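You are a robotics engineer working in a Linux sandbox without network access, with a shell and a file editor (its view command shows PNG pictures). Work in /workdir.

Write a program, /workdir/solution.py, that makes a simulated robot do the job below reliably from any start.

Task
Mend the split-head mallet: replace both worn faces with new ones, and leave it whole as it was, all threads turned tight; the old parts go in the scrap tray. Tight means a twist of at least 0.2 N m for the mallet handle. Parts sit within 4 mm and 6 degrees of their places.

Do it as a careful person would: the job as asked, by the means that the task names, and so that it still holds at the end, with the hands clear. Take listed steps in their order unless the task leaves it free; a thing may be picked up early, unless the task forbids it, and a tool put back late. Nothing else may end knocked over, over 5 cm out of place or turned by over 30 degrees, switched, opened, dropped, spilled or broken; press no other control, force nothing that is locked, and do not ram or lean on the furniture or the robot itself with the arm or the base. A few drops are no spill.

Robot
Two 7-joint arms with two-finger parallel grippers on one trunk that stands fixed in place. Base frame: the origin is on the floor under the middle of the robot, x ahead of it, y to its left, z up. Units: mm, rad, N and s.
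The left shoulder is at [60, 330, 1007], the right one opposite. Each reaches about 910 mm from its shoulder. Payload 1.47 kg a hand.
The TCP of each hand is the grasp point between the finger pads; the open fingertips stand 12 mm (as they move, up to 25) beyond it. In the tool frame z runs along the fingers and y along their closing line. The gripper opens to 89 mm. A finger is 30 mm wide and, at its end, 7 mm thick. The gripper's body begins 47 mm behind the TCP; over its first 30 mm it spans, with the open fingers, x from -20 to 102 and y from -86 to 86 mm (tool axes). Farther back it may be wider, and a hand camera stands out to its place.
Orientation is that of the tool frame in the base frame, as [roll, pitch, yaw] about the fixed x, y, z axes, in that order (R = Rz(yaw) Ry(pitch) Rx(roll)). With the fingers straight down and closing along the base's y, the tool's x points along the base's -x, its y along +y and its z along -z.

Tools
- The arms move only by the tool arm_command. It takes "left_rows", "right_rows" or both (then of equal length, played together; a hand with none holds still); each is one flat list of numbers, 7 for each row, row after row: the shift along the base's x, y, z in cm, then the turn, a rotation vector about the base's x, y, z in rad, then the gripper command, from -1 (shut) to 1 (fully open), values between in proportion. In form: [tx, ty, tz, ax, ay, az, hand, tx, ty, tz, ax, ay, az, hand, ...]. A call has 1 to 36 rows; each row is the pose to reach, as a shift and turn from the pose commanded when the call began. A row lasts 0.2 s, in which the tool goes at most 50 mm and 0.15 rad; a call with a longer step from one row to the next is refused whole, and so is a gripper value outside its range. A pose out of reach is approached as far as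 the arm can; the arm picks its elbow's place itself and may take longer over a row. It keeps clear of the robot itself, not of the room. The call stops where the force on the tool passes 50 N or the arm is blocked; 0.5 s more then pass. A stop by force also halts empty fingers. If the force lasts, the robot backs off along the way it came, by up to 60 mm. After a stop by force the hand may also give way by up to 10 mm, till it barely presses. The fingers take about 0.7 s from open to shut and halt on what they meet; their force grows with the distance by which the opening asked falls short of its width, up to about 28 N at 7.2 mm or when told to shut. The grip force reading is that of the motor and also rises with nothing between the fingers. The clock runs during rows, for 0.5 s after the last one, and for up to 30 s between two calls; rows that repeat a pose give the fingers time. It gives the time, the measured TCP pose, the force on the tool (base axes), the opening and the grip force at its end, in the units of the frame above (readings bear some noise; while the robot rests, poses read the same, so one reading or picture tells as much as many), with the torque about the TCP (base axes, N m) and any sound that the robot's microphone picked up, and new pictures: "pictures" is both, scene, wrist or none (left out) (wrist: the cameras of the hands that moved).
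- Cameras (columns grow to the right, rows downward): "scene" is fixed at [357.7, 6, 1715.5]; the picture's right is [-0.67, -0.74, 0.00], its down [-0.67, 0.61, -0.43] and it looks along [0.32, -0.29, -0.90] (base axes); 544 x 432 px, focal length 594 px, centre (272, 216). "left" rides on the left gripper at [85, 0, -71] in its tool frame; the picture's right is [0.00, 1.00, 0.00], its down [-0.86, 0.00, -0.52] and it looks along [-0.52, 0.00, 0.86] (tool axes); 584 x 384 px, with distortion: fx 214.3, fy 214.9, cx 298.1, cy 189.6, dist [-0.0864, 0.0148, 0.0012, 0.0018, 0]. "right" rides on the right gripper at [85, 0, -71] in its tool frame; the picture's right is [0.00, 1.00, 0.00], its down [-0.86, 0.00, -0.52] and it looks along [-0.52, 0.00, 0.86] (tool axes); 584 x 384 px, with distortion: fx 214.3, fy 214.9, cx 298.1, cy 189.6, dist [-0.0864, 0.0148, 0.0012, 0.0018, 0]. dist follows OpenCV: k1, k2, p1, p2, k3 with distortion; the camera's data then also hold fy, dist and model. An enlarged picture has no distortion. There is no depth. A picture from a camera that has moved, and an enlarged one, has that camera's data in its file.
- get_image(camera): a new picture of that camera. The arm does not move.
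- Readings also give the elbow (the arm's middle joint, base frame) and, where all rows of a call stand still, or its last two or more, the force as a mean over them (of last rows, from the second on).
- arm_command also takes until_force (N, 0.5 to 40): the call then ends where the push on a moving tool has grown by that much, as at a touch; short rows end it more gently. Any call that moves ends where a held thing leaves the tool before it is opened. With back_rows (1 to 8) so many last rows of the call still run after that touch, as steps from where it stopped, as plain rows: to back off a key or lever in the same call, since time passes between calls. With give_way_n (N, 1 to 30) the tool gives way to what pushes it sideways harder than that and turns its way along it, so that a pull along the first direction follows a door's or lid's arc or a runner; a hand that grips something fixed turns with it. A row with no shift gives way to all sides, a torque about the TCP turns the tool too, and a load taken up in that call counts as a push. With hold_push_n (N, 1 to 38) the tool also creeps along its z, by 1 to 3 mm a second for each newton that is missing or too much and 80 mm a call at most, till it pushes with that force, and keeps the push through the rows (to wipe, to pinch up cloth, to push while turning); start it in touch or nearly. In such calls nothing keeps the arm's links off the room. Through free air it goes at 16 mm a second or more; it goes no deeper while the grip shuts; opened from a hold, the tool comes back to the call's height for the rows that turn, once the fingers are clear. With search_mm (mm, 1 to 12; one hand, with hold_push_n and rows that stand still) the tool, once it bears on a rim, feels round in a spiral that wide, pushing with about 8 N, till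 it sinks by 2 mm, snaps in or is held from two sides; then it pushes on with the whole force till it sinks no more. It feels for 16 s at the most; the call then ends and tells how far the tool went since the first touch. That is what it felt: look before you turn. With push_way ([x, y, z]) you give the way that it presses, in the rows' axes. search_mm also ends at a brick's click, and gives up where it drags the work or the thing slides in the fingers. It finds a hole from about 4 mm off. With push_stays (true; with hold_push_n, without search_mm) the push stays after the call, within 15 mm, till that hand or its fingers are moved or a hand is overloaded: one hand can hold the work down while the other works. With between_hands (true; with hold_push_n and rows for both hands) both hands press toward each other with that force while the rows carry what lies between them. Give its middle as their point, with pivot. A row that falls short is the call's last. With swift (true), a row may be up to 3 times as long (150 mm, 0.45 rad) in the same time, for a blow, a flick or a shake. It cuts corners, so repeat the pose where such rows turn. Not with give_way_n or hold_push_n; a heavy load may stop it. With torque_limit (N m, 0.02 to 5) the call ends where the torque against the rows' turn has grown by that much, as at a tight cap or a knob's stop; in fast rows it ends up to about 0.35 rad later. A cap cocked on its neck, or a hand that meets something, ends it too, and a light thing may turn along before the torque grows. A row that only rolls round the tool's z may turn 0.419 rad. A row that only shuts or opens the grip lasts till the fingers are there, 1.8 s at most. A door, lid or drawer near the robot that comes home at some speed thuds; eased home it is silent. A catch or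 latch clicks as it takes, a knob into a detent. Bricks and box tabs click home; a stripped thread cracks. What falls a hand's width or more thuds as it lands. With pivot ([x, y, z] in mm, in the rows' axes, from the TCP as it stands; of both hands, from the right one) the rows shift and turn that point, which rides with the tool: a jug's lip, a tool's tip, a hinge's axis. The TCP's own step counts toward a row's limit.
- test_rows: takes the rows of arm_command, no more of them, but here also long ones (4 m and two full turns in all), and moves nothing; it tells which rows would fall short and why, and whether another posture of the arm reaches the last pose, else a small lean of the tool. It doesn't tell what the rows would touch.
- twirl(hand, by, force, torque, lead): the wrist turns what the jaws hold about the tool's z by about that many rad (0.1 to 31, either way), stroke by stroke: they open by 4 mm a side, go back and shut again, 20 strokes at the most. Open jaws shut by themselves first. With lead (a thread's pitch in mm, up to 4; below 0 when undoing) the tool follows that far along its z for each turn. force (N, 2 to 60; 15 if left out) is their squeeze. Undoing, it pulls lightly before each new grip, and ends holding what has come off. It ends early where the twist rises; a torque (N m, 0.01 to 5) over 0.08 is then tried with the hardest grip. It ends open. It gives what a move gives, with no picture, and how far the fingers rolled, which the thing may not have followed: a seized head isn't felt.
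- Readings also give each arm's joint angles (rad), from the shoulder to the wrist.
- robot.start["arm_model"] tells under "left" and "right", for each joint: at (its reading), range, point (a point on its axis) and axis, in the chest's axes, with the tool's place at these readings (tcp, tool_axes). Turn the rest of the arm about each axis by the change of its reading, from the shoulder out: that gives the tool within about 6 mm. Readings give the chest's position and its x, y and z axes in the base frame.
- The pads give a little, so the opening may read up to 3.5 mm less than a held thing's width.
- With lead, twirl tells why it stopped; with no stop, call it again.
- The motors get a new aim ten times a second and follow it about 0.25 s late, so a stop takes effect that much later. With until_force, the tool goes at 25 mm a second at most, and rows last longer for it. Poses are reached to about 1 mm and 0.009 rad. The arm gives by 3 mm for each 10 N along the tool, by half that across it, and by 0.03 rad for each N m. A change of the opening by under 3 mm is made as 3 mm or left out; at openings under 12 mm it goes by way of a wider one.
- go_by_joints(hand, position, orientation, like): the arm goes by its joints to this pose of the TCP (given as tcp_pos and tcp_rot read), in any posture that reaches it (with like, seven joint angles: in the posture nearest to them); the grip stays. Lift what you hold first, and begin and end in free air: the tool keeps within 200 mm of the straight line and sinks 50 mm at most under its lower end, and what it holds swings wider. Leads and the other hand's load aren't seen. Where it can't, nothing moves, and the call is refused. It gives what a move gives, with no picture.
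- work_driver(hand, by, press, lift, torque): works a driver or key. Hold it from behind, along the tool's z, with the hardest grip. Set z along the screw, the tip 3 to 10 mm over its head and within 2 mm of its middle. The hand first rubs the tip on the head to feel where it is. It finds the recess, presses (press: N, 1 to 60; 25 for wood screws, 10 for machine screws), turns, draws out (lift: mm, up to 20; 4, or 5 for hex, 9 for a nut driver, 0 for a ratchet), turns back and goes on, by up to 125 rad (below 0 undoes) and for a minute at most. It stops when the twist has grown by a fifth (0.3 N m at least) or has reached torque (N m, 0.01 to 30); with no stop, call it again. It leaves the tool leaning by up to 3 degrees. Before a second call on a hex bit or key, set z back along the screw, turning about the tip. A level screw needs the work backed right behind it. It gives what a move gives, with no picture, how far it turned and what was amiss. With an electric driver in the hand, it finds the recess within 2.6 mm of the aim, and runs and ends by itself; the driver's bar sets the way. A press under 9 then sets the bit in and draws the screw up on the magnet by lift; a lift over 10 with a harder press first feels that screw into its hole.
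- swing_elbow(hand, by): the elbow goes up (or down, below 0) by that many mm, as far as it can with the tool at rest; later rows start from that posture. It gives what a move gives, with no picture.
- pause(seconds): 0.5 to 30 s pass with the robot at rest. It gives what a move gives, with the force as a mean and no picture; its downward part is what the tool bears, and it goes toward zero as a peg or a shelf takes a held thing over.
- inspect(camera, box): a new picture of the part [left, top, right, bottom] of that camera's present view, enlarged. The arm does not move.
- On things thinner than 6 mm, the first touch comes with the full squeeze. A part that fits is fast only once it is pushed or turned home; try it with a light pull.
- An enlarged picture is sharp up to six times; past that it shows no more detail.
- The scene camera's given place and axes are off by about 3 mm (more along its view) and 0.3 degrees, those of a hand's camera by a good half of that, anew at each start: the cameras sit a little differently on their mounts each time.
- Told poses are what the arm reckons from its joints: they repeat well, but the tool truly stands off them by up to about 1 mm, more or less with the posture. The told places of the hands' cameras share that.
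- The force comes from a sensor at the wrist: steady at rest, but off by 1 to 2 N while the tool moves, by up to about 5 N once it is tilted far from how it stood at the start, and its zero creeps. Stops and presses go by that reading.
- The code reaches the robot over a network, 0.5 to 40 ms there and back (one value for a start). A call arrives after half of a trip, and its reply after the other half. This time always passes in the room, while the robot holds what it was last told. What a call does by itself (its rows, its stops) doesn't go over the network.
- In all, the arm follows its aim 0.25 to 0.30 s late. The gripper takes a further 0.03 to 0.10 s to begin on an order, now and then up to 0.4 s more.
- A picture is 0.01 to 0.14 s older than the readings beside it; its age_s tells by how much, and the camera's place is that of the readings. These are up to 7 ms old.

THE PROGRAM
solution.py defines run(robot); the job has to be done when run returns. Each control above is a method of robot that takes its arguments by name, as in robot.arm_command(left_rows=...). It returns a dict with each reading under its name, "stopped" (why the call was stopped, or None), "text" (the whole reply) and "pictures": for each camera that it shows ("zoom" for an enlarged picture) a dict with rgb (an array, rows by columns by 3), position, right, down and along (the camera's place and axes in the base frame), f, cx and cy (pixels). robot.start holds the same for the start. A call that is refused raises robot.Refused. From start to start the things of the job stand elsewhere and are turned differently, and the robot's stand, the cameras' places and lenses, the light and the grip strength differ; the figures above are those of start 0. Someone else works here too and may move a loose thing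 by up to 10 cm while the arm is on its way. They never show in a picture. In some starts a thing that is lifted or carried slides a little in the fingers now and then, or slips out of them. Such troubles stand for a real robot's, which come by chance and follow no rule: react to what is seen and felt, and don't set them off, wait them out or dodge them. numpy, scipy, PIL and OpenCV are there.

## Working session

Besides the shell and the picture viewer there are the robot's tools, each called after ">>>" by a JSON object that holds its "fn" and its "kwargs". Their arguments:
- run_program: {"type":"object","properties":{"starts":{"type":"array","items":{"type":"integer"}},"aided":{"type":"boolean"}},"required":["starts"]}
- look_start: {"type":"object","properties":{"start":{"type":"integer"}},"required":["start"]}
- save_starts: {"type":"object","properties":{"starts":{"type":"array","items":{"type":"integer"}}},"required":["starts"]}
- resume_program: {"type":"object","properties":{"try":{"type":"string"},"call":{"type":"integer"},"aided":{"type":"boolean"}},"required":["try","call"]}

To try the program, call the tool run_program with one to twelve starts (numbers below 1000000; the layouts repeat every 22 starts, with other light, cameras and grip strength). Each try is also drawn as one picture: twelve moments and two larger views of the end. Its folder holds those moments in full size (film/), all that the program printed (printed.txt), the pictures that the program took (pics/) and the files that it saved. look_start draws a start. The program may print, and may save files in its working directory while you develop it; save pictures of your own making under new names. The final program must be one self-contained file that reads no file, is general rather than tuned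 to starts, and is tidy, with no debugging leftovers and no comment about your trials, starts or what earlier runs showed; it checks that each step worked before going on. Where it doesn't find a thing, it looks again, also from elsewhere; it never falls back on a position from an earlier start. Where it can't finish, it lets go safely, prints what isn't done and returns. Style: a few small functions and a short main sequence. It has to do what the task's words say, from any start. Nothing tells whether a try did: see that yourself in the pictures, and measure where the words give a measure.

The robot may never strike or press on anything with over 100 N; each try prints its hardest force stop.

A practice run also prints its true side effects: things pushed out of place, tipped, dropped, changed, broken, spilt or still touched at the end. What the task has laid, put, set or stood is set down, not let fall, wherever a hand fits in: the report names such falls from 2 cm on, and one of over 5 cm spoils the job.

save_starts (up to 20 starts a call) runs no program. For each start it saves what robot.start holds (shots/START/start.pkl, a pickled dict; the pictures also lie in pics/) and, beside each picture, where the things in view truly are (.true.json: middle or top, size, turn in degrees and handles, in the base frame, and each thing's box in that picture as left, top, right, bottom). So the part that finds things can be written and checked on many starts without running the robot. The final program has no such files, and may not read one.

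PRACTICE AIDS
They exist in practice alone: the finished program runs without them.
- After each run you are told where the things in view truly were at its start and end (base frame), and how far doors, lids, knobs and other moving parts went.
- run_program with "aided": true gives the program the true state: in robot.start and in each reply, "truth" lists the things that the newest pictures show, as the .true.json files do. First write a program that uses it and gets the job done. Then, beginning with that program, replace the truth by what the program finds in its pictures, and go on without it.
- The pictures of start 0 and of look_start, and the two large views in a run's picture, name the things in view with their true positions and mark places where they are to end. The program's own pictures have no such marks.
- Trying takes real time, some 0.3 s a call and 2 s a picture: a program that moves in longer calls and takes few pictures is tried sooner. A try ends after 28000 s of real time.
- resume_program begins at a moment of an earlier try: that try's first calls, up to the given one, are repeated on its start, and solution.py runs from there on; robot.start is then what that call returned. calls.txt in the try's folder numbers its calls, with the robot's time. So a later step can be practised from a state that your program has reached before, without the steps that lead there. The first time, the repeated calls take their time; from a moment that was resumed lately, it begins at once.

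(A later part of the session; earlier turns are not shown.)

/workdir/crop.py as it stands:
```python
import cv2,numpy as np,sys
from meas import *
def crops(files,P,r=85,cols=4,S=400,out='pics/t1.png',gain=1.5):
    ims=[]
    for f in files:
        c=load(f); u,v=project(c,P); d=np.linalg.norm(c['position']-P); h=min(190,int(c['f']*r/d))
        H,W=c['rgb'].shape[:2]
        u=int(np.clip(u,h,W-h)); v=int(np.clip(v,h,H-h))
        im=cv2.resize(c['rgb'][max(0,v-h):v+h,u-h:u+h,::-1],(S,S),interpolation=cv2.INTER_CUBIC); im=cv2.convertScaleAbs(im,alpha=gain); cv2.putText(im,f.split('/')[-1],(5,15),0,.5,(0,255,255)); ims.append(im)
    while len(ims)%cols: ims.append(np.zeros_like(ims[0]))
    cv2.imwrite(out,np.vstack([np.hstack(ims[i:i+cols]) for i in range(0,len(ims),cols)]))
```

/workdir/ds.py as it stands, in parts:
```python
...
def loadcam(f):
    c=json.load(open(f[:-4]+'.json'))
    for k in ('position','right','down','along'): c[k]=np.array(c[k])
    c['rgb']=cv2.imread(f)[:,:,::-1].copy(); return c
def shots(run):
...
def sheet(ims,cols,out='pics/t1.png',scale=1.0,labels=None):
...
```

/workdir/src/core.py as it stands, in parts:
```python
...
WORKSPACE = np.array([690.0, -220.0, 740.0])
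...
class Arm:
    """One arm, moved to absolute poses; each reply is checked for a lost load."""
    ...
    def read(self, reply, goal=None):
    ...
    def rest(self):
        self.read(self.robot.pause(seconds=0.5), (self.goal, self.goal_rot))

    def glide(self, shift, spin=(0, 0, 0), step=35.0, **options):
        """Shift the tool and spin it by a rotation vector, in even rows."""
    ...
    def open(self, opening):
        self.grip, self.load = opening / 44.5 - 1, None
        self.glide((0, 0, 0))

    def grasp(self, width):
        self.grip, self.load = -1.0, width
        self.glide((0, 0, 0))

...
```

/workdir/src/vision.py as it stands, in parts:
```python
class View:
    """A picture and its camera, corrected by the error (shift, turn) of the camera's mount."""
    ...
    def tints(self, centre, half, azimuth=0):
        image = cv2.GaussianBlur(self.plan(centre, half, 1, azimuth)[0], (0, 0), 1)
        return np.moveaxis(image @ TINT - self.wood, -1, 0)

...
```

>>> {"fn": "run_program", "kwargs": {"starts": [45,48,56,58], "aided": true}}

```text
start 45: the program ran to its end; ended at 251 s after 77 calls; force stops 0; side effects: sm handle is still touched; picture: runs/015_start45/film.png
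truly, at the start (base frame, mm): new face middle [643.0, -323.0, 757.0], turned -84.0 degrees; new face middle [745.0, -448.0, 757.0], turned -139.0 degrees; mallet jaw middle [705.0, -180.0, 793.0], turned -90.0 degrees; mallet handle middle [705.0, -180.0, 917.0], turned -90.0 degrees; worn face middle [705.0, -145.0, 776.0], turned -177.0 degrees; worn face middle [705.0, -215.0, 776.0], turned -165.0 degrees; scrap top [657.0, 3.0, 744.0], turned -55.0 degrees; scrap tray middle [657.0, 3.0, 753.0], turned -55.0 degrees; nail set middle [684.0, 166.0, 756.0], turned -90.0 degrees
truly, at the end (base frame, mm): new face middle [643.0, -323.0, 757.0], turned -84.0 degrees; new face middle [745.0, -448.0, 757.0], turned -139.0 degrees; mallet jaw middle [582.0, -179.0, 760.0], turned -88.0 degrees; mallet handle middle [587.0, 256.0, 933.0], turned 71.0 degrees; worn face middle [678.0, -21.0, 763.0], turned -143.0 degrees; worn face middle [706.0, -216.0, 776.0], turned -178.0 degrees; scrap top [657.0, 3.0, 744.0], turned -55.0 degrees; mallet crown middle [705.0, -180.0, 787.0], turned -89.0 degrees; mallet leaflet middle [846.0, -180.0, 890.0], turned -90.0 degrees; nail set middle [684.0, 166.0, 756.0], turned -90.0 degrees; green curved claw hammer middle [690.0, 264.0, 751.0], turned -90.0 degrees; yellow tack hammer middle [678.0, 398.0, 748.0], turned -90.0 degrees; hammer peg middle [622.0, 511.0, 782.0], turned -90.0 degrees; scrap tray middle [657.0, 3.0, 753.0], turned -55.0 degrees; hammer peg middle [664.0, 511.0, 782.0], turned -90.0 degrees; hammer peg middle [706.0, 511.0, 782.0], turned -90.0 degrees
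FAILED the right arm did not get to [ 703. -236.  886.]

start 48: the program ran to its end; ended at 213 s after 29 calls; force stops 0; side effects: none; picture: runs/015_start48/film.png
truly, at the start (base frame, mm): new face middle [617.0, -523.0, 757.0], turned 68.0 degrees; new face middle [734.0, -372.0, 757.0], turned -96.0 degrees; mallet jaw middle [705.0, -230.0, 793.0], turned -90.0 degrees; mallet handle middle [705.0, -230.0, 917.0], turned -90.0 degrees; worn face middle [705.0, -195.0, 776.0], turned -177.0 degrees; worn face middle [705.0, -265.0, 776.0], turned -165.0 degrees; scrap top [666.0, -30.0, 744.0], turned -65.0 degrees; scrap tray middle [666.0, -30.0, 753.0], turned -65.0 degrees; nail set middle [684.0, 116.0, 756.0], turned -90.0 degrees
truly, at the end (base frame, mm): new face middle [617.0, -523.0, 757.0], turned 68.0 degrees; new face middle [734.0, -372.0, 757.0], turned -96.0 degrees; mallet jaw middle [705.0, -230.0, 793.0], turned -88.0 degrees; mallet handle middle [705.0, -230.0, 924.0], turned 178.0 degrees; worn face middle [704.0, -194.0, 776.0], turned 180.0 degrees; worn face middle [706.0, -265.0, 776.0], turned -179.0 degrees; scrap top [666.0, -30.0, 744.0], turned -65.0 degrees; mallet leaflet middle [839.0, -147.0, 890.0], turned -89.0 degrees; mallet crown middle [705.0, -230.0, 787.0], turned -88.0 degrees; scrap tray middle [666.0, -30.0, 753.0], turned -65.0 degrees; nail set middle [684.0, 116.0, 756.0], turned -90.0 degrees; hammer peg middle [664.0, 461.0, 782.0], turned -90.0 degrees; green curved claw hammer middle [690.0, 214.0, 751.0], turned -90.0 degrees; yellow tack hammer middle [678.0, 348.0, 748.0], turned -90.0 degrees; hammer peg middle [622.0, 509.0, 782.0], turned -90.0 degrees; hammer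 peg middle [706.0, 461.0, 782.0], turned -90.0 degrees
FAILED the handle has not come off

start 56: the program ran to its end; ended at 199 s after 29 calls; force stops 0; side effects: none; picture: runs/015_start56/film.png
truly, at the start (base frame, mm): new face middle [646.0, -293.0, 757.0], turned -85.0 degrees; new face middle [588.0, -392.0, 757.0], turned -125.0 degrees; mallet jaw middle [705.0, -130.0, 793.0], turned -90.0 degrees; mallet handle middle [705.0, -130.0, 917.0], turned -90.0 degrees; worn face middle [705.0, -95.0, 776.0], turned -177.0 degrees; worn face middle [705.0, -165.0, 776.0], turned -165.0 degrees; scrap top [696.0, 58.0, 744.0], turned -125.0 degrees
truly, at the end (base frame, mm): new face middle [646.0, -293.0, 757.0], turned -85.0 degrees; new face middle [588.0, -392.0, 757.0], turned -125.0 degrees; mallet jaw middle [705.0, -130.0, 793.0], turned -88.0 degrees; mallet handle middle [705.0, -130.0, 924.0], turned -1.0 degrees; worn face middle [704.0, -94.0, 776.0], turned 179.0 degrees; worn face middle [706.0, -166.0, 776.0], turned -180.0 degrees; scrap top [696.0, 58.0, 744.0], turned -125.0 degrees; mallet leaflet middle [837.0, -173.0, 890.0], turned -90.0 degrees; mallet crown middle [705.0, -130.0, 787.0], turned -88.0 degrees; nail set middle [684.0, 216.0, 756.0], turned -90.0 degrees; scrap tray middle [696.0, 58.0, 753.0], turned -125.0 degrees; green curved claw hammer middle [690.0, 314.0, 751.0], turned -90.0 degrees; yellow tack hammer middle [678.0, 448.0, 748.0], turned -90.0 degrees; hammer peg middle [622.0, 561.0, 782.0], turned -90.0 degrees; hammer peg middle [664.0, 561.0, 782.0], turned -90.0 degrees; hammer peg middle [706.0, 561.0, 782.0], turned -90.0 degrees
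FAILED the handle has not come off

start 58: the program ran to its end; ended at 479 s after 215 calls; force stops 0; side effects: sm handle is still touched; picture: runs/015_start58/film.png
truly, at the start (base frame, mm): new face middle [723.0, -236.0, 757.0], turned 57.0 degrees; new face middle [735.0, -407.0, 757.0], turned 164.0 degrees; mallet jaw middle [705.0, -130.0, 793.0], turned -90.0 degrees; mallet handle middle [705.0, -130.0, 917.0], turned -90.0 degrees; worn face middle [705.0, -95.0, 776.0], turned -177.0 degrees; worn face middle [705.0, -165.0, 776.0], turned -165.0 degrees; scrap top [626.0, 18.0, 744.0], turned -97.0 degrees
truly, at the end (base frame, mm): new face middle [703.0, -96.0, 779.0], turned -176.0 degrees; new face middle [707.0, -167.0, 780.0], turned 179.0 degrees; mallet jaw middle [704.0, -132.0, 796.0], turned -87.0 degrees; mallet handle middle [703.0, -130.0, 927.0], turned -31.0 degrees; worn face middle [623.0, -14.0, 763.0], turned -5.0 degrees; worn face middle [629.0, 34.0, 763.0], turned -6.0 degrees; scrap top [626.0, 18.0, 744.0], turned -97.0 degrees; mallet leaflet middle [847.0, -131.0, 890.0], turned -90.0 degrees; mallet crown middle [705.0, -131.0, 791.0], turned -87.0 degrees; scrap tray middle [626.0, 18.0, 753.0], turned -97.0 degrees; nail set middle [684.0, 216.0, 756.0], turned -90.0 degrees; green curved claw hammer middle [690.0, 314.0, 751.0], turned -90.0 degrees; yellow tack hammer middle [678.0, 448.0, 748.0], turned -90.0 degrees; hammer peg middle [622.0, 561.0, 782.0], turned -90.0 degrees; hammer peg middle [664.0, 561.0, 782.0], turned -90.0 degrees; hammer peg middle [706.0, 561.0, 782.0], turned -90.0 degrees
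FAILED the handle's thread does not take
```

```bash
cd /workdir; grep "^#" runs/015_start58/log.txt | cut -c1-170; for s in 48 56; do echo; grep -v "rest\|inspect" runs/015_start$s/log.txt | tail -7 | cut -c1-260; done; echo; tail -9 runs/015_start45/log.txt | cut -c1-220
```

```text
# mallet [ 706.94 -128.93  742.66] 0.14 3
# M [ 704.64 -128.7   739.54] 0.11 [ 1.21  1.87  2.79 -0.   -0.    0.  ] 17
# stud [ 0.12 -0.28  0.  ] 0.93 drift [-0.02  0.03  0.  ] M [ 704.63 -128.68  739.28] 0.11
# park [-122.43   -0.92  -32.95]
# tray [626.58  19.05 766.66] 83.48 [np.float64(1.0), np.float64(1.0)]
# in tray 0.16
# tray [626.78  19.14 766.66] 83.37 [np.float64(0.48111249481112495), np.float64(1.0)]
# in tray 0.34
# stud [-0.17 -0.22  0.  ] 0.59 drift [0.07 0.13 0.  ] M [ 704.63 -128.66  739.36] 0.1
# faces [array([ 724.53, -231.74,  773.36]), array([ 735.11, -406.71,  773.36])]
# approach -365 8.41 8.41 15.0
# face [ 722.8  -235.02  773.36] 0.8
# face [ 722.89 -234.44  773.36] 0.67
# seat [-0.01 -2.13  0.86]
# stud [-0.19 -0.23  0.  ] 0.84 drift [-0.12 -0.17  0.  ] M [ 704.63 -128.67  739.25] 0.11
# seated [np.float64(0.0), np.float64(0.0), np.float64(0.0), np.float64(0.03), np.float64(0.08), np.float64(0.14), np.float64(0.01), np.float64(0.03), np.float64(0.07), n
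# faces [array([ 736.11, -404.97,  773.25])]
# approach -365 -6.33 -6.33 15.0
# face [ 734.51 -406.32  773.25] 0.77
# face [ 734.63 -406.07  773.25] 0.65
# seat [-0.05 -0.73  1.47]
# stud [-0.39 -0.5   0.  ] 0.87 drift [ 0.08 -0.14  0.  ] M [ 704.63 -128.69  739.27] 0.11
# seated [np.float64(0.0), np.float64(0.0), np.float64(0.0), np.float64(0.2), np.float64(0.26), np.float64(0.22), np.float64(0.17), np.float64(0.2), np.float64(0.35), np.
# stud [-0.4 -0.5  0. ] 0.87 drift [ 0.07 -0.09  0.  ] M [ 704.63 -128.7   739.29] 0.11
# jaw [ 580.28 -129.39  759.29] 91.79 [ 581.2  -129.08  774.29] 0.92
# jaw down [ 0.27  0.21 -0.77]
# stud [-0.52 -0.49  0.  ] 0.92 drift [ 0.18 -0.19  0.  ] M [ 704.63 -128.71  739.34] 0.11
# length 177.36
# ferrule [  -1.06    1.48 -143.16] 0.88 [-0.01  0.17  0.  ] to stud [-73.26   1.31 119.9 ]
# ferrule [   0.07    1.26 -141.96] 0.9 [0.16 0.11 0.  ] to stud [ -0.09   0.95 121.2 ]
# nut at 76.31
# pull [-0.3  0.7 -1.6] [0.  0.7 3.7]
# pull [-0.5  0.4 -1.8] [-0.6  0.7  2. ]
# pull [0.2 0.8 0.1] [ 0.  -0.4  0.5]
# FAILED the handle's thread does not take

24 93s r run>unscrew_handle>twirl [704.0, -229.8, 987.1] az180 F [-0.1, 0.0, 0.2] o 40.3 q [-0.2, 0.7, 0.6, 1.0, -0.4, 1.5, -2.8] 
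25 168s r run>unscrew_handle>twirl [703.6, -230.0, 991.0] az180 F [-0.2, -0.1, 0.1] o 39.5 q [-0.1, 0.7, 0.5, 1.0, -0.3, 1.5, -2.8] 
26 213s r run>unscrew_handle>twirl [703.7, -229.9, 991.2] az25 F [-0.3, -0.1, 0.1] o 40.3 q [0.1, 0.7, 0.1, 1.0, -0.0, 1.4, -0.3] it turns too hard, or the strokes slip, at about 0.47 N m
# FAILED the handle has not come off
27 get_image r run jaw[705, -230, 793]/-88/1 handle[705, -230, 924]/178/0 worn face[704, -194, 776]/180/90 worn face[706, -265, 776]/-179/90
28 get_image l run
29 get_image r run

24 92s r run>unscrew_handle>twirl [704.1, -129.2, 989.3] az180 F [0.1, 0.0, 0.3] o 40.7 q [0.1, 0.9, 0.5, 0.8, -0.4, 1.6, -2.7] 
25 154s r run>unscrew_handle>twirl [704.4, -130.0, 993.8] az180 F [-0.1, 0.1, 0.3] o 39.6 q [0.1, 0.9, 0.4, 0.8, -0.3, 1.6, -2.7] 
26 199s r run>unscrew_handle>twirl [704.6, -128.4, 993.7] az35 F [0.3, 0.0, 0.0] o 40.5 q [0.3, 0.8, 0.1, 0.8, -0.1, 1.5, -0.3] it turns too hard, or the strokes slip, at about 0.47 N m
# FAILED the handle has not come off
27 get_image r run handle[705, -130, 924]/-1/0 worn face[704, -94, 776]/179/90 worn face[706, -166, 776]/-180/90
28 get_image l run
29 get_image r run

71 242s r run>scrap_face>tray_below>look_down>look>rest [692.6, -49.9, 880.9] az125 F [0.1, 0.1, 0.0] o 44.4 q [0.2, 1.1, 0.5, 0.7, -0.2, 1.5, -1.8] 
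72 inspect r tray_below>look_down>look worn face[678, -21, 763]/-143/90
# in tray 0.17
73 248s r run>scrap_face>travel>swing [691.3, -50.4, 881.6] az-85 F [-0.1, -0.4, 0.3] o 44.4 q [0.6, 1.2, -0.3, 0.3, 0.1, 1.7, 1.9] 
74 251s r run>scrap_face>travel>move [701.8, -236.1, 886.0] az-85 F [-0.3, -0.5, 0.3] o 44.4 q [0.3, 0.7, -0.3, 1.3, 0.2, 1.1, 1.5] 
# FAILED the right arm did not get to [ 703. -236.  886.] 
75 get_image r run
76 get_image l run
77 get_image r run
```

```bash
cd /workdir && python - <<'E'
import json
for r in ('015_start45','015_start48','015_start56','015_start58','012_start6','012_start9','012_start20','012_start3'):
    for l in open(f'runs/{r}/calls.jsonl'):
        c=json.loads(l)
        if c['call']=='twirl': print(r,c['n'],c['time_s'],c['right_tcp_pos'],c['right_opening'],{k:v for k,v in c.items() if not k.startswith(('left','right','chest')) and k not in('n','time_s','by','call','hand','truth')})
E
grep -B3 -A1 "twirl" runs/015_start48/log.txt | head -4 | cut -c1-200; grep "# M" runs/015_start*/log.txt;  tail -32 runs/015_start58/log.txt | cut -c1-175; grep -i twirl runs/015_start48/calls.txt | cut -c1-400
```

```text
015_start45 24 91.4 [703.8, -180.8, 986.4] 39.6 {'stopped': None, 'fingers rolled': -14.137, 'strokes': 6}
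015_start45 25 164.2 [704.5, -181.6, 995.2] 26.8 {'stopped': 'it has come off its thread and is still held', 'fingers rolled': -15.708, 'strokes': 6}
015_start48 24 92.7 [704.0, -229.8, 987.1] 40.3 {'stopped': None, 'fingers rolled': -14.137, 'strokes': 6}
015_start48 25 168.4 [703.6, -230.0, 991.0] 39.5 {'stopped': None, 'fingers rolled': -15.708, 'strokes': 6}
015_start48 26 213.3 [703.7, -229.9, 991.2] 40.3 {'stopped': 'it turns too hard, or the strokes slip, at about 0.47 N m', 'fingers rolled': -3.019, 'strokes': 5}
015_start56 24 91.5 [704.1, -129.2, 989.3] 40.7 {'stopped': None, 'fingers rolled': -14.137, 'strokes': 6}
015_start56 25 153.7 [704.4, -130.0, 993.8] 39.6 {'stopped': None, 'fingers rolled': -12.566, 'strokes': 5}
015_start56 26 199.0 [704.6, -128.4, 993.7] 40.5 {'stopped': 'it turns too hard, or the strokes slip, at about 0.47 N m', 'fingers rolled': -3.211, 'strokes': 5}
015_start58 24 93.3 [704.7, -130.2, 988.1] 40.3 {'stopped': None, 'fingers rolled': -14.137, 'strokes': 6}
015_start58 25 152.9 [705.0, -129.2, 996.0] 26.7 {'stopped': 'it has come off its thread and is still held', 'fingers rolled': -12.566, 'strokes': 5}
012_start6 15 86.6 [705.7, -130.0, 990.2] 39.7 {'stopped': None, 'fingers rolled': -14.137, 'strokes': 6}
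012_start6 16 160.1 [704.2, -131.5, 998.6] 26.7 {'stopped': 'it has come off its thread and is still held', 'fingers rolled': -15.708, 'strokes': 6}
012_start9 15 88.4 [705.2, -229.7, 988.4] 40.5 {'stopped': None, 'fingers rolled': -14.137, 'strokes': 6}
012_start9 16 148.5 [704.8, -230.3, 995.9] 26.5 {'stopped': 'it has come off its thread and is still held', 'fingers rolled': -12.566, 'strokes': 5}
012_start20 15 85.6 [705.3, -130.0, 988.4] 40.7 {'stopped': None, 'fingers rolled': -14.137, 'strokes': 6}
012_start20 16 144.1 [704.4, -131.0, 995.9] 26.9 {'stopped': 'it has come off its thread and is still held', 'fingers rolled': -12.566, 'strokes': 5}
012_start3 15 87.3 [705.5, -229.7, 988.6] 40.5 {'stopped': None, 'fingers rolled': -14.137, 'strokes': 6}
012_start3 16 147.9 [705.5, -231.4, 996.1] 26.7 {'stopped': 'it has come off its thread and is still held', 'fingers rolled': -12.566, 'strokes': 5}
# M [ 704.64 -228.68  737.93] 0.25 [-0.22  0.38 -1.56 -0.    0.    0.  ] 20
22 28s r run>unscrew_handle>move [704.5, -227.9, 983.7] az90 F [-0.1, -0.1, 0.1] o 88.8 q [-0.2, 0.8, 0.6, 1.0, -0.4, 1.5, -1.2] 
23 30s r run>unscrew_handle>open [704.5, -228.1, 983.5] az90 F [0.0, 0.0, 0.1] o 40.3 q [-0.2, 0.8, 0.6, 1.0, -0.4, 1.5, -1.2] 
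24 93s r run>unscrew_handle>twirl [704.0, -229.8, 987.1] az180 F [-0.1, 0.0, 0.2] o 40.3 q [-0.2, 0.7, 0.6, 1.0, -0.4, 1.5, -2.8] 
runs/015_start45/log.txt:# M [ 703.06 -180.88  737.27] 0.08 [-1.14 -0.36  5.38 -0.    0.    0.  ] 19
runs/015_start48/log.txt:# M [ 704.64 -228.68  737.93] 0.25 [-0.22  0.38 -1.56 -0.    0.    0.  ] 20
runs/015_start56/log.txt:# M [ 702.96 -128.4   740.64] -0.04 [ 3.2  -0.87 -1.15 -0.   -0.   -0.  ] 19
runs/015_start58/log.txt:# M [ 704.64 -128.7   739.54] 0.11 [ 1.21  1.87  2.79 -0.   -0.    0.  ] 17
191 inspect r screw_handle>ferrule>look handle[631, -129, 933]/-31/0
# ferrule [  -1.06    1.48 -143.16] 0.88 [-0.01  0.17  0.  ] to stud [-73.26   1.31 119.9 ]
192 413s r run>screw_handle>move [631.9, -129.3, 1002.1] az150 F [-0.4, 0.4, -0.3] o 26.7 q [-0.1, 0.5, 0.7, 1.3, -0.3, 1.4, -2.1] 
193 414s r run>screw_handle>move [704.3, -129.4, 1003.2] az150 F [-0.5, 0.8, -0.1] o 26.7 q [0.1, 0.9, 0.6, 0.6, -0.5, 1.7, -2.2] 
194 415s r run>screw_handle>ferrule>look>rest [704.1, -129.4, 1002.5] az150 F [-0.3, 0.6, -0.1] o 26.7 q [0.1, 0.9, 0.6, 0.6, -0.5, 1.7, -2.2] 
195 inspect r screw_handle>ferrule>look handle[704, -129, 933]/-31/1
# ferrule [   0.07    1.26 -141.96] 0.9 [0.16 0.11 0.  ] to stud [ -0.09   0.95 121.2 ]
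196 416s r run>screw_handle>move [703.6, -130.2, 1002.1] az150 F [-0.4, 0.3, -0.2] o 26.7 q [0.1, 0.9, 0.6, 0.7, -0.5, 1.6, -2.2] 
197 419s r run>screw_handle>touch [704.2, -131.0, 993.0] az150 F [-0.4, 0.2, -0.1] o 26.7 q [0.1, 0.9, 0.6, 0.7, -0.4, 1.6, -2.2] ose now lies on the row's line, as far along 
# nut at 76.31
198 426s r run>screw_handle [704.3, -130.2, 992.0] az-108 F [-0.1, 2.1, -0.1] o 26.7 q [0.3, 0.8, -0.1, 0.7, 0.1, 1.5, 2.2] 
199 428s r run>screw_handle>move [704.0, -131.1, 995.2] az-108 F [-0.4, 0.8, -1.7] o 26.7 q [0.3, 0.8, -0.1, 0.7, 0.1, 1.6, 2.2] 
200 429s r run>screw_handle>rest [704.2, -130.3, 995.4] az-108 F [-0.3, 0.7, -1.6] o 26.7 q [0.3, 0.8, -0.1, 0.7, 0.1, 1.6, 2.2] 
# pull [-0.3  0.7 -1.6] [0.  0.7 3.7]
201 437s r run>screw_handle [704.8, -131.0, 996.9] az150 F [0.2, 0.0, -0.1] o 26.7 q [0.1, 0.9, 0.6, 0.7, -0.4, 1.6, -2.2] 
202 439s r run>screw_handle>touch [704.7, -131.1, 996.9] az150 F [0.4, 1.0, -0.1] o 26.7 q [0.1, 0.9, 0.6, 0.7, -0.4, 1.6, -2.2] ose now lies on the row's line, as far along a
203 447s r run>screw_handle [703.4, -130.4, 994.4] az-108 F [-0.2, 0.1, -1.9] o 26.7 q [0.3, 0.8, -0.1, 0.7, 0.1, 1.6, 2.2] 
204 448s r run>screw_handle>move [703.7, -130.6, 996.4] az-108 F [-0.5, 0.0, -1.8] o 26.7 q [0.3, 0.8, -0.1, 0.7, 0.1, 1.6, 2.2] 
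205 449s r run>screw_handle>rest [704.1, -130.4, 997.6] az-108 F [-0.5, 0.4, -1.8] o 26.7 q [0.3, 0.8, -0.1, 0.7, 0.1, 1.6, 2.2] 
# pull [-0.5  0.4 -1.8] [-0.6  0.7  2. ]
206 456s r run>screw_handle [704.6, -130.2, 997.1] az150 F [-0.2, 0.3, -1.4] o 26.7 q [0.1, 0.9, 0.5, 0.7, -0.4, 1.6, -2.2] 
207 459s r run>screw_handle>touch [704.0, -130.1, 996.8] az150 F [-0.3, 1.8, 0.4] o 26.7 q [0.1, 0.9, 0.5, 0.7, -0.4, 1.6, -2.2] ose now lies on the row's line, as far along a
208 467s r run>screw_handle [703.8, -130.2, 995.8] az-108 F [0.6, 1.7, 2.9] o 26.7 q [0.4, 0.8, -0.2, 0.8, 0.1, 1.5, 2.1] 
209 469s r run>screw_handle>move [704.3, -130.4, 996.0] az-108 F [0.4, 0.8, 0.1] o 26.7 q [0.4, 0.8, -0.2, 0.7, 0.1, 1.6, 2.1] 
210 470s r run>screw_handle>rest [704.0, -130.5, 996.0] az-108 F [0.2, 0.8, 0.1] o 26.7 q [0.4, 0.8, -0.2, 0.7, 0.1, 1.6, 2.1] 
# pull [0.2 0.8 0.1] [ 0.  -0.4  0.5]
211 477s r run>screw_handle [703.6, -130.4, 996.7] az150 F [-0.5, 1.0, -0.1] o 26.7 q [0.1, 0.9, 0.4, 0.7, -0.3, 1.6, -2.2] 
212 479s r run>screw_handle>touch [703.5, -129.9, 996.5] az150 F [-0.2, 1.6, 0.5] o 26.7 q [0.1, 0.9, 0.4, 0.7, -0.3, 1.6, -2.2] ose now lies on the row's line, as far along a
# FAILED the handle's thread does not take
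213 get_image r run new face[703, -96, 779]/-176/91 new face[707, -167, 780]/179/89 jaw[704, -132, 796]/-87/2 handle[703, -130, 927]/-31/1 crown[705, -131, 791]/-87/1
214 get_image l run
215 get_image r run
24 92.7 s twirl
25 168.4 s twirl
26 213.3 s twirl
```

```bash
cd /workdir && grep -v "inspect\|get_image\|^#" runs/015_start58/log.txt | awk '$1>=24 && $1<=50 || $1>=160 && $1<=190' | sed 's/run>//; s/ q .*//' | cut -c1-130; python crop.py 2>/dev/null; ls runs/015_start48/film | head -20
```

```text
24 93s r unscrew_handle>twirl [704.7, -130.2, 988.1] az180 F [-0.2, 0.3, -0.1] o 40.3
25 153s r unscrew_handle>twirl [705.0, -129.2, 996.0] az180 F [0.2, 0.3, -1.0] o 26.7
26 154s r unscrew_handle>move [704.6, -129.2, 1003.5] az180 F [0.0, -0.3, -1.2] o 26.7
27 156s r hand_over>move [605.1, -109.6, 1003.4] az180 F [0.2, 0.3, -1.2] o 26.7
28 160s r hand_over>travel>swing [604.5, -108.9, 1002.6] az50 F [0.1, 0.5, -1.3] o 26.7
29 161s r hand_over>travel>move [604.6, -109.3, 1002.7] az50 F [0.1, 0.5, -1.0] o 26.7
30 162s l hand_over>open [519.8, 249.9, 999.9] az-31 F [-0.1, -0.4, 0.1] o 60.1
31 164s l hand_over>move [535.0, -52.5, 890.1] az-40 F [-0.4, 0.3, 0.3] o 60.1
32 166s l hand_over>move [604.5, -109.8, 882.2] az-40 F [-0.1, -0.5, 0.2] o 60.1
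33 167s l hand_over>grasp [604.6, -109.7, 882.5] az-40 F [0.0, -0.2, 0.3] o 23.8
34 168s r hand_over>open [604.4, -109.2, 1003.4] az50 F [0.0, 0.2, 0.0] o 44.6
35 170s r hand_over>move [604.3, -108.7, 1077.4] az50 F [-0.4, 0.2, -0.8] o 44.6
36 173s l hand_over>move [579.0, 310.3, 882.9] az-15 F [-0.1, -0.1, 0.1] o 23.8
37 175s r park_jaw>find_stud>look_down>travel>swing [604.7, -109.1, 1078.0] az0 F [-0.6, 0.7, -0.1] o 44.6
38 176s r park_jaw>find_stud>look_down>travel>move [640.4, -127.7, 884.9] az0 F [0.1, 0.1, 0.3] o 44.6
39 177s r park_jaw>find_stud>look_down>look>rest [640.4, -128.2, 884.5] az0 F [0.0, 0.2, 0.1] o 44.6
41 181s r park_jaw>travel>swing [640.6, -127.8, 883.6] az-90 F [-0.2, -0.1, -0.2] o 44.6
42 182s r park_jaw>travel>move [704.9, -129.8, 877.4] az-90 F [0.0, 0.1, 0.1] o 44.6
43 183s r park_jaw>open [704.6, -129.4, 878.1] az-90 F [0.1, 0.0, -0.2] o 44.6
44 184s r park_jaw>move [704.5, -128.7, 822.6] az-90 F [0.1, 0.2, -0.1] o 44.6
45 185s r park_jaw>grasp [704.7, -128.6, 822.7] az-90 F [0.8, 0.4, 0.0] o 28.1
46 187s r park_jaw>move [704.3, -129.6, 877.4] az-90 F [-0.2, 0.2, -2.9] o 28.1
47 189s r park_jaw>move [581.2, -129.3, 877.9] az-90 F [0.1, 0.3, -2.4] o 28.1
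48 190s r park_jaw>move [582.1, -129.2, 804.3] az-90 F [0.6, 0.5, -2.7] o 28.1
49 194s r park_jaw>touch [582.2, -129.6, 789.1] az-90 F [0.0, 0.5, -2.4] o 28.1
50 194s r park_jaw>open [582.2, -129.6, 789.2] az-90 F [-0.2, 0.4, -0.2] o 44.6
160 361s r fit_jaw>open [581.0, -129.5, 847.7] az-88 F [-0.3, 0.3, 0.0] o 45.2
161 362s r fit_jaw>move [581.0, -129.9, 787.3] az-88 F [0.0, 0.4, 0.3] o 45.2
162 364s r fit_jaw>grasp [581.1, -129.7, 787.9] az-89 F [0.4, 0.1, 1.2] o 28.1
163 366s r fit_jaw>move [580.8, -129.7, 877.7] az-88 F [-0.6, 0.5, -2.8] o 28.1
164 367s r fit_jaw>move [703.8, -130.2, 879.4] az-90 F [0.2, 0.9, -2.9] o 28.1
165 368s r fit_jaw>look>rest [703.5, -130.0, 879.6] az-90 F [-0.2, 0.4, -2.6] o 28.1
167 369s r fit_jaw>move [703.8, -129.9, 872.5] az-90 F [-0.2, 0.5, -2.3] o 28.1
168 375s r fit_jaw>touch [704.5, -129.8, 821.3] az-90 F [0.0, 0.5, -1.5] o 28.1
169 376s r fit_jaw>open [703.7, -130.4, 821.6] az-90 F [-0.1, 0.2, 0.1] o 44.6
170 378s r fit_jaw>move [703.5, -131.2, 879.5] az-90 F [-0.4, 0.2, -0.4] o 44.6
171 381s r find_stud>look_down>travel>swing [703.6, -130.4, 880.0] az-0 F [-0.5, 0.2, 0.0] o 44.6
172 382s r find_stud>look_down>travel>move [640.1, -128.9, 883.6] az-0 F [-0.4, 0.6, -0.2] o 44.6
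173 383s r find_stud>look_down>look>rest [640.3, -128.3, 883.0] az-0 F [-0.3, 0.5, 0.2] o 44.6
175 385s r take_back>travel>swing [640.5, -127.8, 883.8] az50 F [-0.3, 0.6, -0.2] o 44.6
176 387s r take_back>travel>move [604.0, -109.9, 1077.3] az50 F [-0.3, 0.3, 0.6] o 44.6
177 388s r take_back>open [603.9, -109.5, 1077.1] az50 F [-0.4, 0.3, 0.1] o 74.2
178 392s l take_back>move [605.0, -109.4, 880.8] az-38 F [0.3, 0.2, 0.6] o 23.8
179 393s r take_back>look>rest [604.0, -109.4, 1077.1] az50 F [-0.5, 0.4, -0.2] o 74.2
181 395s r take_back>move [604.3, -109.7, 1002.9] az50 F [-0.2, 0.4, 0.3] o 74.2
182 396s r take_back>grasp [604.2, -109.7, 1002.7] az50 F [-0.2, 0.5, 0.0] o 26.7
183 398s l take_back>open [604.8, -110.6, 880.9] az-40 F [0.6, 0.1, 0.4] o 59.7
184 399s l take_back>move [528.9, -46.0, 889.5] az-39 F [0.6, 0.2, 0.3] o 59.7
185 402s l take_back>move [519.9, 248.7, 998.0] az-30 F [0.7, 0.1, 0.2] o 59.7
186 405s r screw_handle>swing [604.2, -109.7, 1001.7] az150 F [-0.6, 0.4, 0.1] o 26.7
187 406s r screw_handle>move [632.3, -129.4, 944.3] az150 F [-0.5, 0.7, 0.1] o 26.7
188 410s r screw_handle>touch [632.2, -129.1, 916.7] az150 F [-0.4, 0.2, 0.1] o 26.7
189 411s r screw_handle>move [631.6, -129.5, 1001.9] az150 F [-0.6, 0.4, -0.2] o 26.7
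190 412s r screw_handle>ferrule>look>rest [631.9, -129.2, 1002.4] az150 F [-0.5, 0.5, -0.3] o 26.7
00_0s.png
01_8s.png
02_14s.png
03_14s.png
04_22s.png
05_28s.png
06_93s.png
07_168s.png
08_213s.png
09_213s.png
10_213s.png
11_213s.png
```

```bash
cd /workdir && cat > src/x1.py <<'E'

def T(robot):
    r = robot.get_image(camera='right')
    return [(t['name'][7:], t['centre'], t['yaw'], t['tilt']) for t in r['truth'] if t['name'] in ('mallet handle', 'mallet crown', 'mallet jaw')]
def run(robot):
    a = Arm(robot, 'right'); a.grip = -1.0
    print(a.pos, a.force, T(robot))
    for k in range(6):
        a.glide((0, 0, 1)); a.rest(); print(a.pos, a.force, T(robot))
    a.glide((0, 0, 10)); a.rest(); print(a.pos, a.force, T(robot))
    r = robot.pause(seconds=2); print(r['text'])
E
cat src/core.py src/vision.py src/x1.py src/dev.py > solution.py
```

```text
(no output)
```

>>> {"fn": "resume_program", "kwargs": {"try": "015_start58", "call": 198, "aided": true}}

```text
start 58: the program ran to its end; ended at 443 s after 23 calls; force stops 0; side effects: sm handle is still touched; picture: runs/016_start58/film.png
truly, at the start (base frame, mm): new face middle [723.0, -236.0, 757.0], turned 57.0 degrees; new face middle [735.0, -407.0, 757.0], turned 164.0 degrees; mallet jaw middle [705.0, -130.0, 793.0], turned -90.0 degrees; mallet handle middle [705.0, -130.0, 917.0], turned -90.0 degrees; worn face middle [705.0, -95.0, 776.0], turned -177.0 degrees; worn face middle [705.0, -165.0, 776.0], turned -165.0 degrees; scrap top [626.0, 18.0, 744.0], turned -97.0 degrees
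truly, at the end (base frame, mm): new face middle [705.0, -95.0, 791.0], turned 179.0 degrees; new face middle [703.0, -166.0, 791.0], turned -178.0 degrees; mallet jaw middle [703.0, -131.0, 808.0], turned -91.0 degrees; mallet handle middle [704.0, -132.0, 938.0], turned 72.0 degrees; worn face middle [623.0, -14.0, 763.0], turned -5.0 degrees; worn face middle [629.0, 34.0, 763.0], turned -6.0 degrees; scrap top [626.0, 18.0, 744.0], turned -97.0 degrees; mallet leaflet middle [847.0, -131.0, 890.0], turned -90.0 degrees; mallet crown middle [704.0, -131.0, 802.0], turned -91.0 degrees; nail set middle [684.0, 216.0, 756.0], turned -90.0 degrees; scrap tray middle [626.0, 18.0, 753.0], turned -97.0 degrees; green curved claw hammer middle [690.0, 314.0, 751.0], turned -90.0 degrees; yellow tack hammer middle [678.0, 448.0, 748.0], turned -90.0 degrees; hammer peg middle [622.0, 561.0, 782.0], turned -90.0 degrees; hammer peg middle [664.0, 561.0, 782.0], turned -90.0 degrees; hammer peg middle [706.0, 561.0, 782.0], turned -90.0 degrees
[ 704.3 -130.1  991.7] [-0.1  2.1 -0.1] [('jaw', [704.0, -131.0, 793.0], -91.0, 1), ('handle', [704.0, -131.0, 923.0], 72.0, 0), ('crown', [705.0, -130.0, 787.0], -91.0, 0)]
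[ 704.3 -130.4  991.9] [-0.3  1.  -0.1] [('jaw', [704.0, -131.0, 793.0], -91.0, 1), ('handle', [704.0, -131.0, 923.0], 72.0, 0), ('crown', [705.0, -130.0, 787.0], -91.0, 0)]
[ 704.1 -130.5  992.3] [ 0.   0.9 -1.7] [('jaw', [704.0, -131.0, 794.0], -91.0, 1), ('handle', [704.0, -132.0, 923.0], 72.0, 1), ('crown', [704.0, -130.0, 788.0], -91.0, 1)]
[ 704.6 -130.6  993. ] [-0.1  0.6 -2. ] [('jaw', [704.0, -131.0, 794.0], -91.0, 1), ('handle', [704.0, -131.0, 924.0], 72.0, 0), ('crown', [704.0, -130.0, 788.0], -91.0, 0)]
[ 703.9 -130.6  994.1] [-0.3  0.6 -2. ] [('jaw', [703.0, -131.0, 795.0], -91.0, 1), ('handle', [704.0, -132.0, 925.0], 72.0, 1), ('crown', [704.0, -131.0, 790.0], -91.0, 1)]
[ 704.4 -130.5  994.5] [-0.3  0.7 -2. ] [('jaw', [704.0, -131.0, 796.0], -91.0, 1), ('handle', [704.0, -132.0, 926.0], 72.0, 1), ('crown', [705.0, -131.0, 790.0], -91.0, 1)]
[ 704.5 -130.8  996.6] [-0.2  0.5 -1.8] [('jaw', [704.0, -131.0, 797.0], -91.0, 1), ('handle', [704.0, -132.0, 927.0], 72.0, 0), ('crown', [705.0, -131.0, 792.0], -91.0, 0)]
[ 704.  -131.1 1007. ] [-0.3  0.5 -7.5] [('jaw', [703.0, -131.0, 808.0], -91.0, 1), ('handle', [704.0, -132.0, 938.0], 72.0, 0), ('crown', [704.0, -131.0, 802.0], -91.0, 0)]
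time_s: 443.3
left_tcp_pos: [520.2, 249.0, 998.0]
left_tcp_rot: [-3.135, -1.308, -0.532]
left_wrist_force: [0.4, 0.1, 0.4]
left_mean force: [0.5, 0.06, 0.42]
left_moment: [0.02, 0.06, -0.05]
left_opening: 59.7
left_grasp_force: 0.1
left_joint angles: [-0.379, 0.087, 0.127, 2.752, -0.864, -1.093, 0.227]
left_elbow: [134.0, 352.2, 1294.0]
right_tcp_pos: [704.0, -131.1, 1007.0]
right_tcp_rot: [-3.14, 0.012, -1.883]
right_wrist_force: [-0.3, 0.4, -7.7]
right_mean force: [-0.17, 0.53, -7.64]
right_moment: [-0.05, -0.04, 0.01]
right_opening: 26.7
right_grasp_force: 27.8
right_joint angles: [0.323, 0.878, -0.075, 0.63, 0.066, 1.627, 2.162]
right_elbow: [306.9, -252.0, 1154.0]
chest position: [0.2, 0.0, 1007.1]
chest axes: [[1.0, 0.0, -0.0002], [0.0, 1.0, 0.0], [0.0002, 0.0, 1.0]]
```

```bash
cd /workdir && cat > src/x1.py <<'E'

def T(robot):
    r = robot.get_image(camera='right')
    return [(t['name'][7:], t['centre'], t['yaw'], t['tilt']) for t in r['truth'] if t['name'] in ('mallet handle', 'mallet crown')]
def run(robot):
    a = Arm(robot, 'right'); a.grip = -1.0
    print(a.pos, a.force, T(robot))
    a.grasp(None); print(a.pos, a.force, a.opening, T(robot))
    for k in (2, 2, 3, 10):
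        a.glide((0, 0, k), step=2); a.rest(); print(a.pos, a.force, T(robot))
E
cat src/core.py src/vision.py src/x1.py src/dev.py > solution.py
```

```text
(no output)
```

>>> {"fn": "resume_program", "kwargs": {"try": "015_start48", "call": 25, "aided": true}}

```text
start 48: the program ran to its end; ended at 178 s after 15 calls; force stops 0; side effects: sm handle is still touched; picture: runs/017_start48/film.png
truly, at the start (base frame, mm): new face middle [617.0, -523.0, 757.0], turned 68.0 degrees; new face middle [734.0, -372.0, 757.0], turned -96.0 degrees; mallet jaw middle [705.0, -230.0, 793.0], turned -90.0 degrees; mallet handle middle [705.0, -230.0, 917.0], turned -90.0 degrees; worn face middle [705.0, -195.0, 776.0], turned -177.0 degrees; worn face middle [705.0, -265.0, 776.0], turned -165.0 degrees; scrap top [666.0, -30.0, 744.0], turned -65.0 degrees; scrap tray middle [666.0, -30.0, 753.0], turned -65.0 degrees; nail set middle [684.0, 116.0, 756.0], turned -90.0 degrees
truly, at the end (base frame, mm): new face middle [617.0, -523.0, 757.0], turned 68.0 degrees; new face middle [734.0, -372.0, 757.0], turned -96.0 degrees; mallet jaw middle [705.0, -230.0, 793.0], turned -89.0 degrees; mallet handle middle [705.0, -231.0, 941.0], turned 179.0 degrees; worn face middle [704.0, -195.0, 776.0], turned -179.0 degrees; worn face middle [706.0, -265.0, 776.0], turned -179.0 degrees; scrap top [666.0, -30.0, 744.0], turned -65.0 degrees; mallet leaflet middle [839.0, -147.0, 890.0], turned -89.0 degrees; mallet crown middle [705.0, -230.0, 787.0], turned -89.0 degrees; hammer peg middle [622.0, 461.0, 782.0], turned -90.0 degrees; nail set middle [684.0, 116.0, 756.0], turned -90.0 degrees; scrap tray middle [666.0, -30.0, 753.0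], turned -65.0 degrees; hammer peg middle [664.0, 461.0, 782.0], turned -90.0 degrees; green curved claw hammer middle [690.0, 214.0, 751.0], turned -90.0 degrees; yellow tack hammer middle [678.0, 348.0, 748.0], turned -90.0 degrees; hammer peg middle [622.0, 509.0, 782.0], turned -90.0 degrees
[ 703.5 -229.9  990.7] [-0.2 -0.1  0.1] [('handle', [705.0, -230.0, 924.0], 179.0, 0), ('crown', [705.0, -230.0, 787.0], -89.0, 0)]
[ 703.4 -229.5  990.6] [-0.1  0.8  0.1] 26.9 [('handle', [705.0, -230.0, 924.0], 179.0, 0), ('crown', [705.0, -230.0, 787.0], -89.0, 0)]
[ 703.8 -230.1  992.4] [-0.4 -0.1 -1.1] [('handle', [705.0, -231.0, 926.0], 179.0, 0), ('crown', [705.0, -230.0, 787.0], -89.0, 0)]
[ 703.4 -230.1  994.4] [-0.1  0.  -1. ] [('handle', [705.0, -231.0, 927.0], 179.0, 0), ('crown', [705.0, -230.0, 787.0], -89.0, 0)]
[ 703.6 -230.4  997.4] [-0.4  0.  -1.2] [('handle', [705.0, -231.0, 931.0], 179.0, 0), ('crown', [705.0, -230.0, 787.0], -89.0, 0)]
[ 703.9 -230.3 1007.7] [ 0.  -0.1 -1.2] [('handle', [705.0, -231.0, 941.0], 179.0, 0), ('crown', [705.0, -230.0, 787.0], -89.0, 0)]
```

```bash
cd /workdir && cat > vt.py <<'E'
exec(open('src/core.py').read()); exec(open('src/vision.py').read())
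from ds import *
np.set_printoptions(precision=2,suppress=True,linewidth=200)
def T(s,n): return [t for t in s['truth'] if t['name']==n]
def cen(t): return np.array(t.get('centre',t.get('top')),float)
def wood_of(run): return np.median(View(loadcam(shots(run)[0]['file'])).tints(WORKSPACE,(110,220)),axis=(1,2))
def V(s,err=np.zeros(6)): return View(loadcam(s['file']),err,wood_of(s['run']))
def M_of(run): M=cen(T(shots(run)[0],'mallet jaw')[0]); M[2]=740; return M
E
cat > t.py <<'E'
from vt import *
run='015_start58'; M=M_of(run); S=[s for s in shots(run) if 'find_stud' in s['by'] or 'look_down' in s['by']]
print([(s['n'],s['by']) for s in S])
sheet([loadcam(s['file'])['rgb'] for s in S],4,scale=0.64)
for s in S:
    if 'find_stud' not in s['by']: continue
    l,r,y=V(s).tints(M+[0,0,52],(8,70)); print(s['n'],(100*(y-r).mean(1)[2::4]).round().astype(int))
E
python t.py
```

```text
[(40, 'run>park_jaw>find_stud>look_down>look'), (61, 'run>scrap_face>tray_below>look_down>look'), (72, 'run>scrap_face>tray_below>look_down>look'), (82, 'run>scrap_face>tray_below>look_down>look'), (93, 'run>scrap_face>tray_below>look_down>look'), (97, 'run>find_stud>look_down>look'), (124, 'run>seat_face>find_stud>look_down>look'), (151, 'run>seat_face>find_stud>look_down>look'), (154, 'run>fit_jaw>find_stud>look_down>look'), (157, 'run>fit_jaw>look_down>look'), (174, 'run>find_stud>look_down>look')]
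40 [  1   0   0   0  -5 -11  -9  -9  -6  -6  -6  -6  -6  -6  -6  -6  -7  -8  -8  -8  -6  -6  -6  -6  -6  -6  -6  -6 -10 -10 -11  -5  -1  -1   0]
97 [  2   1   1  -1  -2 -13 -17 -17 -17 -16  -6  -5  -4  -4  -5  -5  -7  -9  -9  -9  -7  -7  -6  -8  -7  -6 -16 -17 -18 -17 -15  -2  -1   0   1]
124 [  2   2   1   0  -2 -14 -16 -17 -17 -15  -6  -5  -5  -5  -5  -6  -7  -9  -9  -7  -7  -7   8   8   8   8   7   8   8   8   8   1  -1   0   0]
151 [ 2  1  0 -1  5  9  8  9  9  8  8  8  9  4 -6 -6 -7 -9 -9 -7 -7 -8  8  8  8  8  7  8  8  8  8  1 -1 -1  0]
154 [ 2  1  0 -1  5  9  9  9  9  8  8  9  9  3 -6 -6 -6 -9 -9 -7 -8 -7  8  8  8  7  7  8  8  8  8  1 -1 -1  0]
174 [ 2  1  0 -1  6  9  8  7 -5 -6 -6 -6 -6 -6 -6 -6 -6 -8 -8 -7 -6 -7 -6 -6 -6 -6 -6 -2  8  8  9  1 -1  0  0]
```

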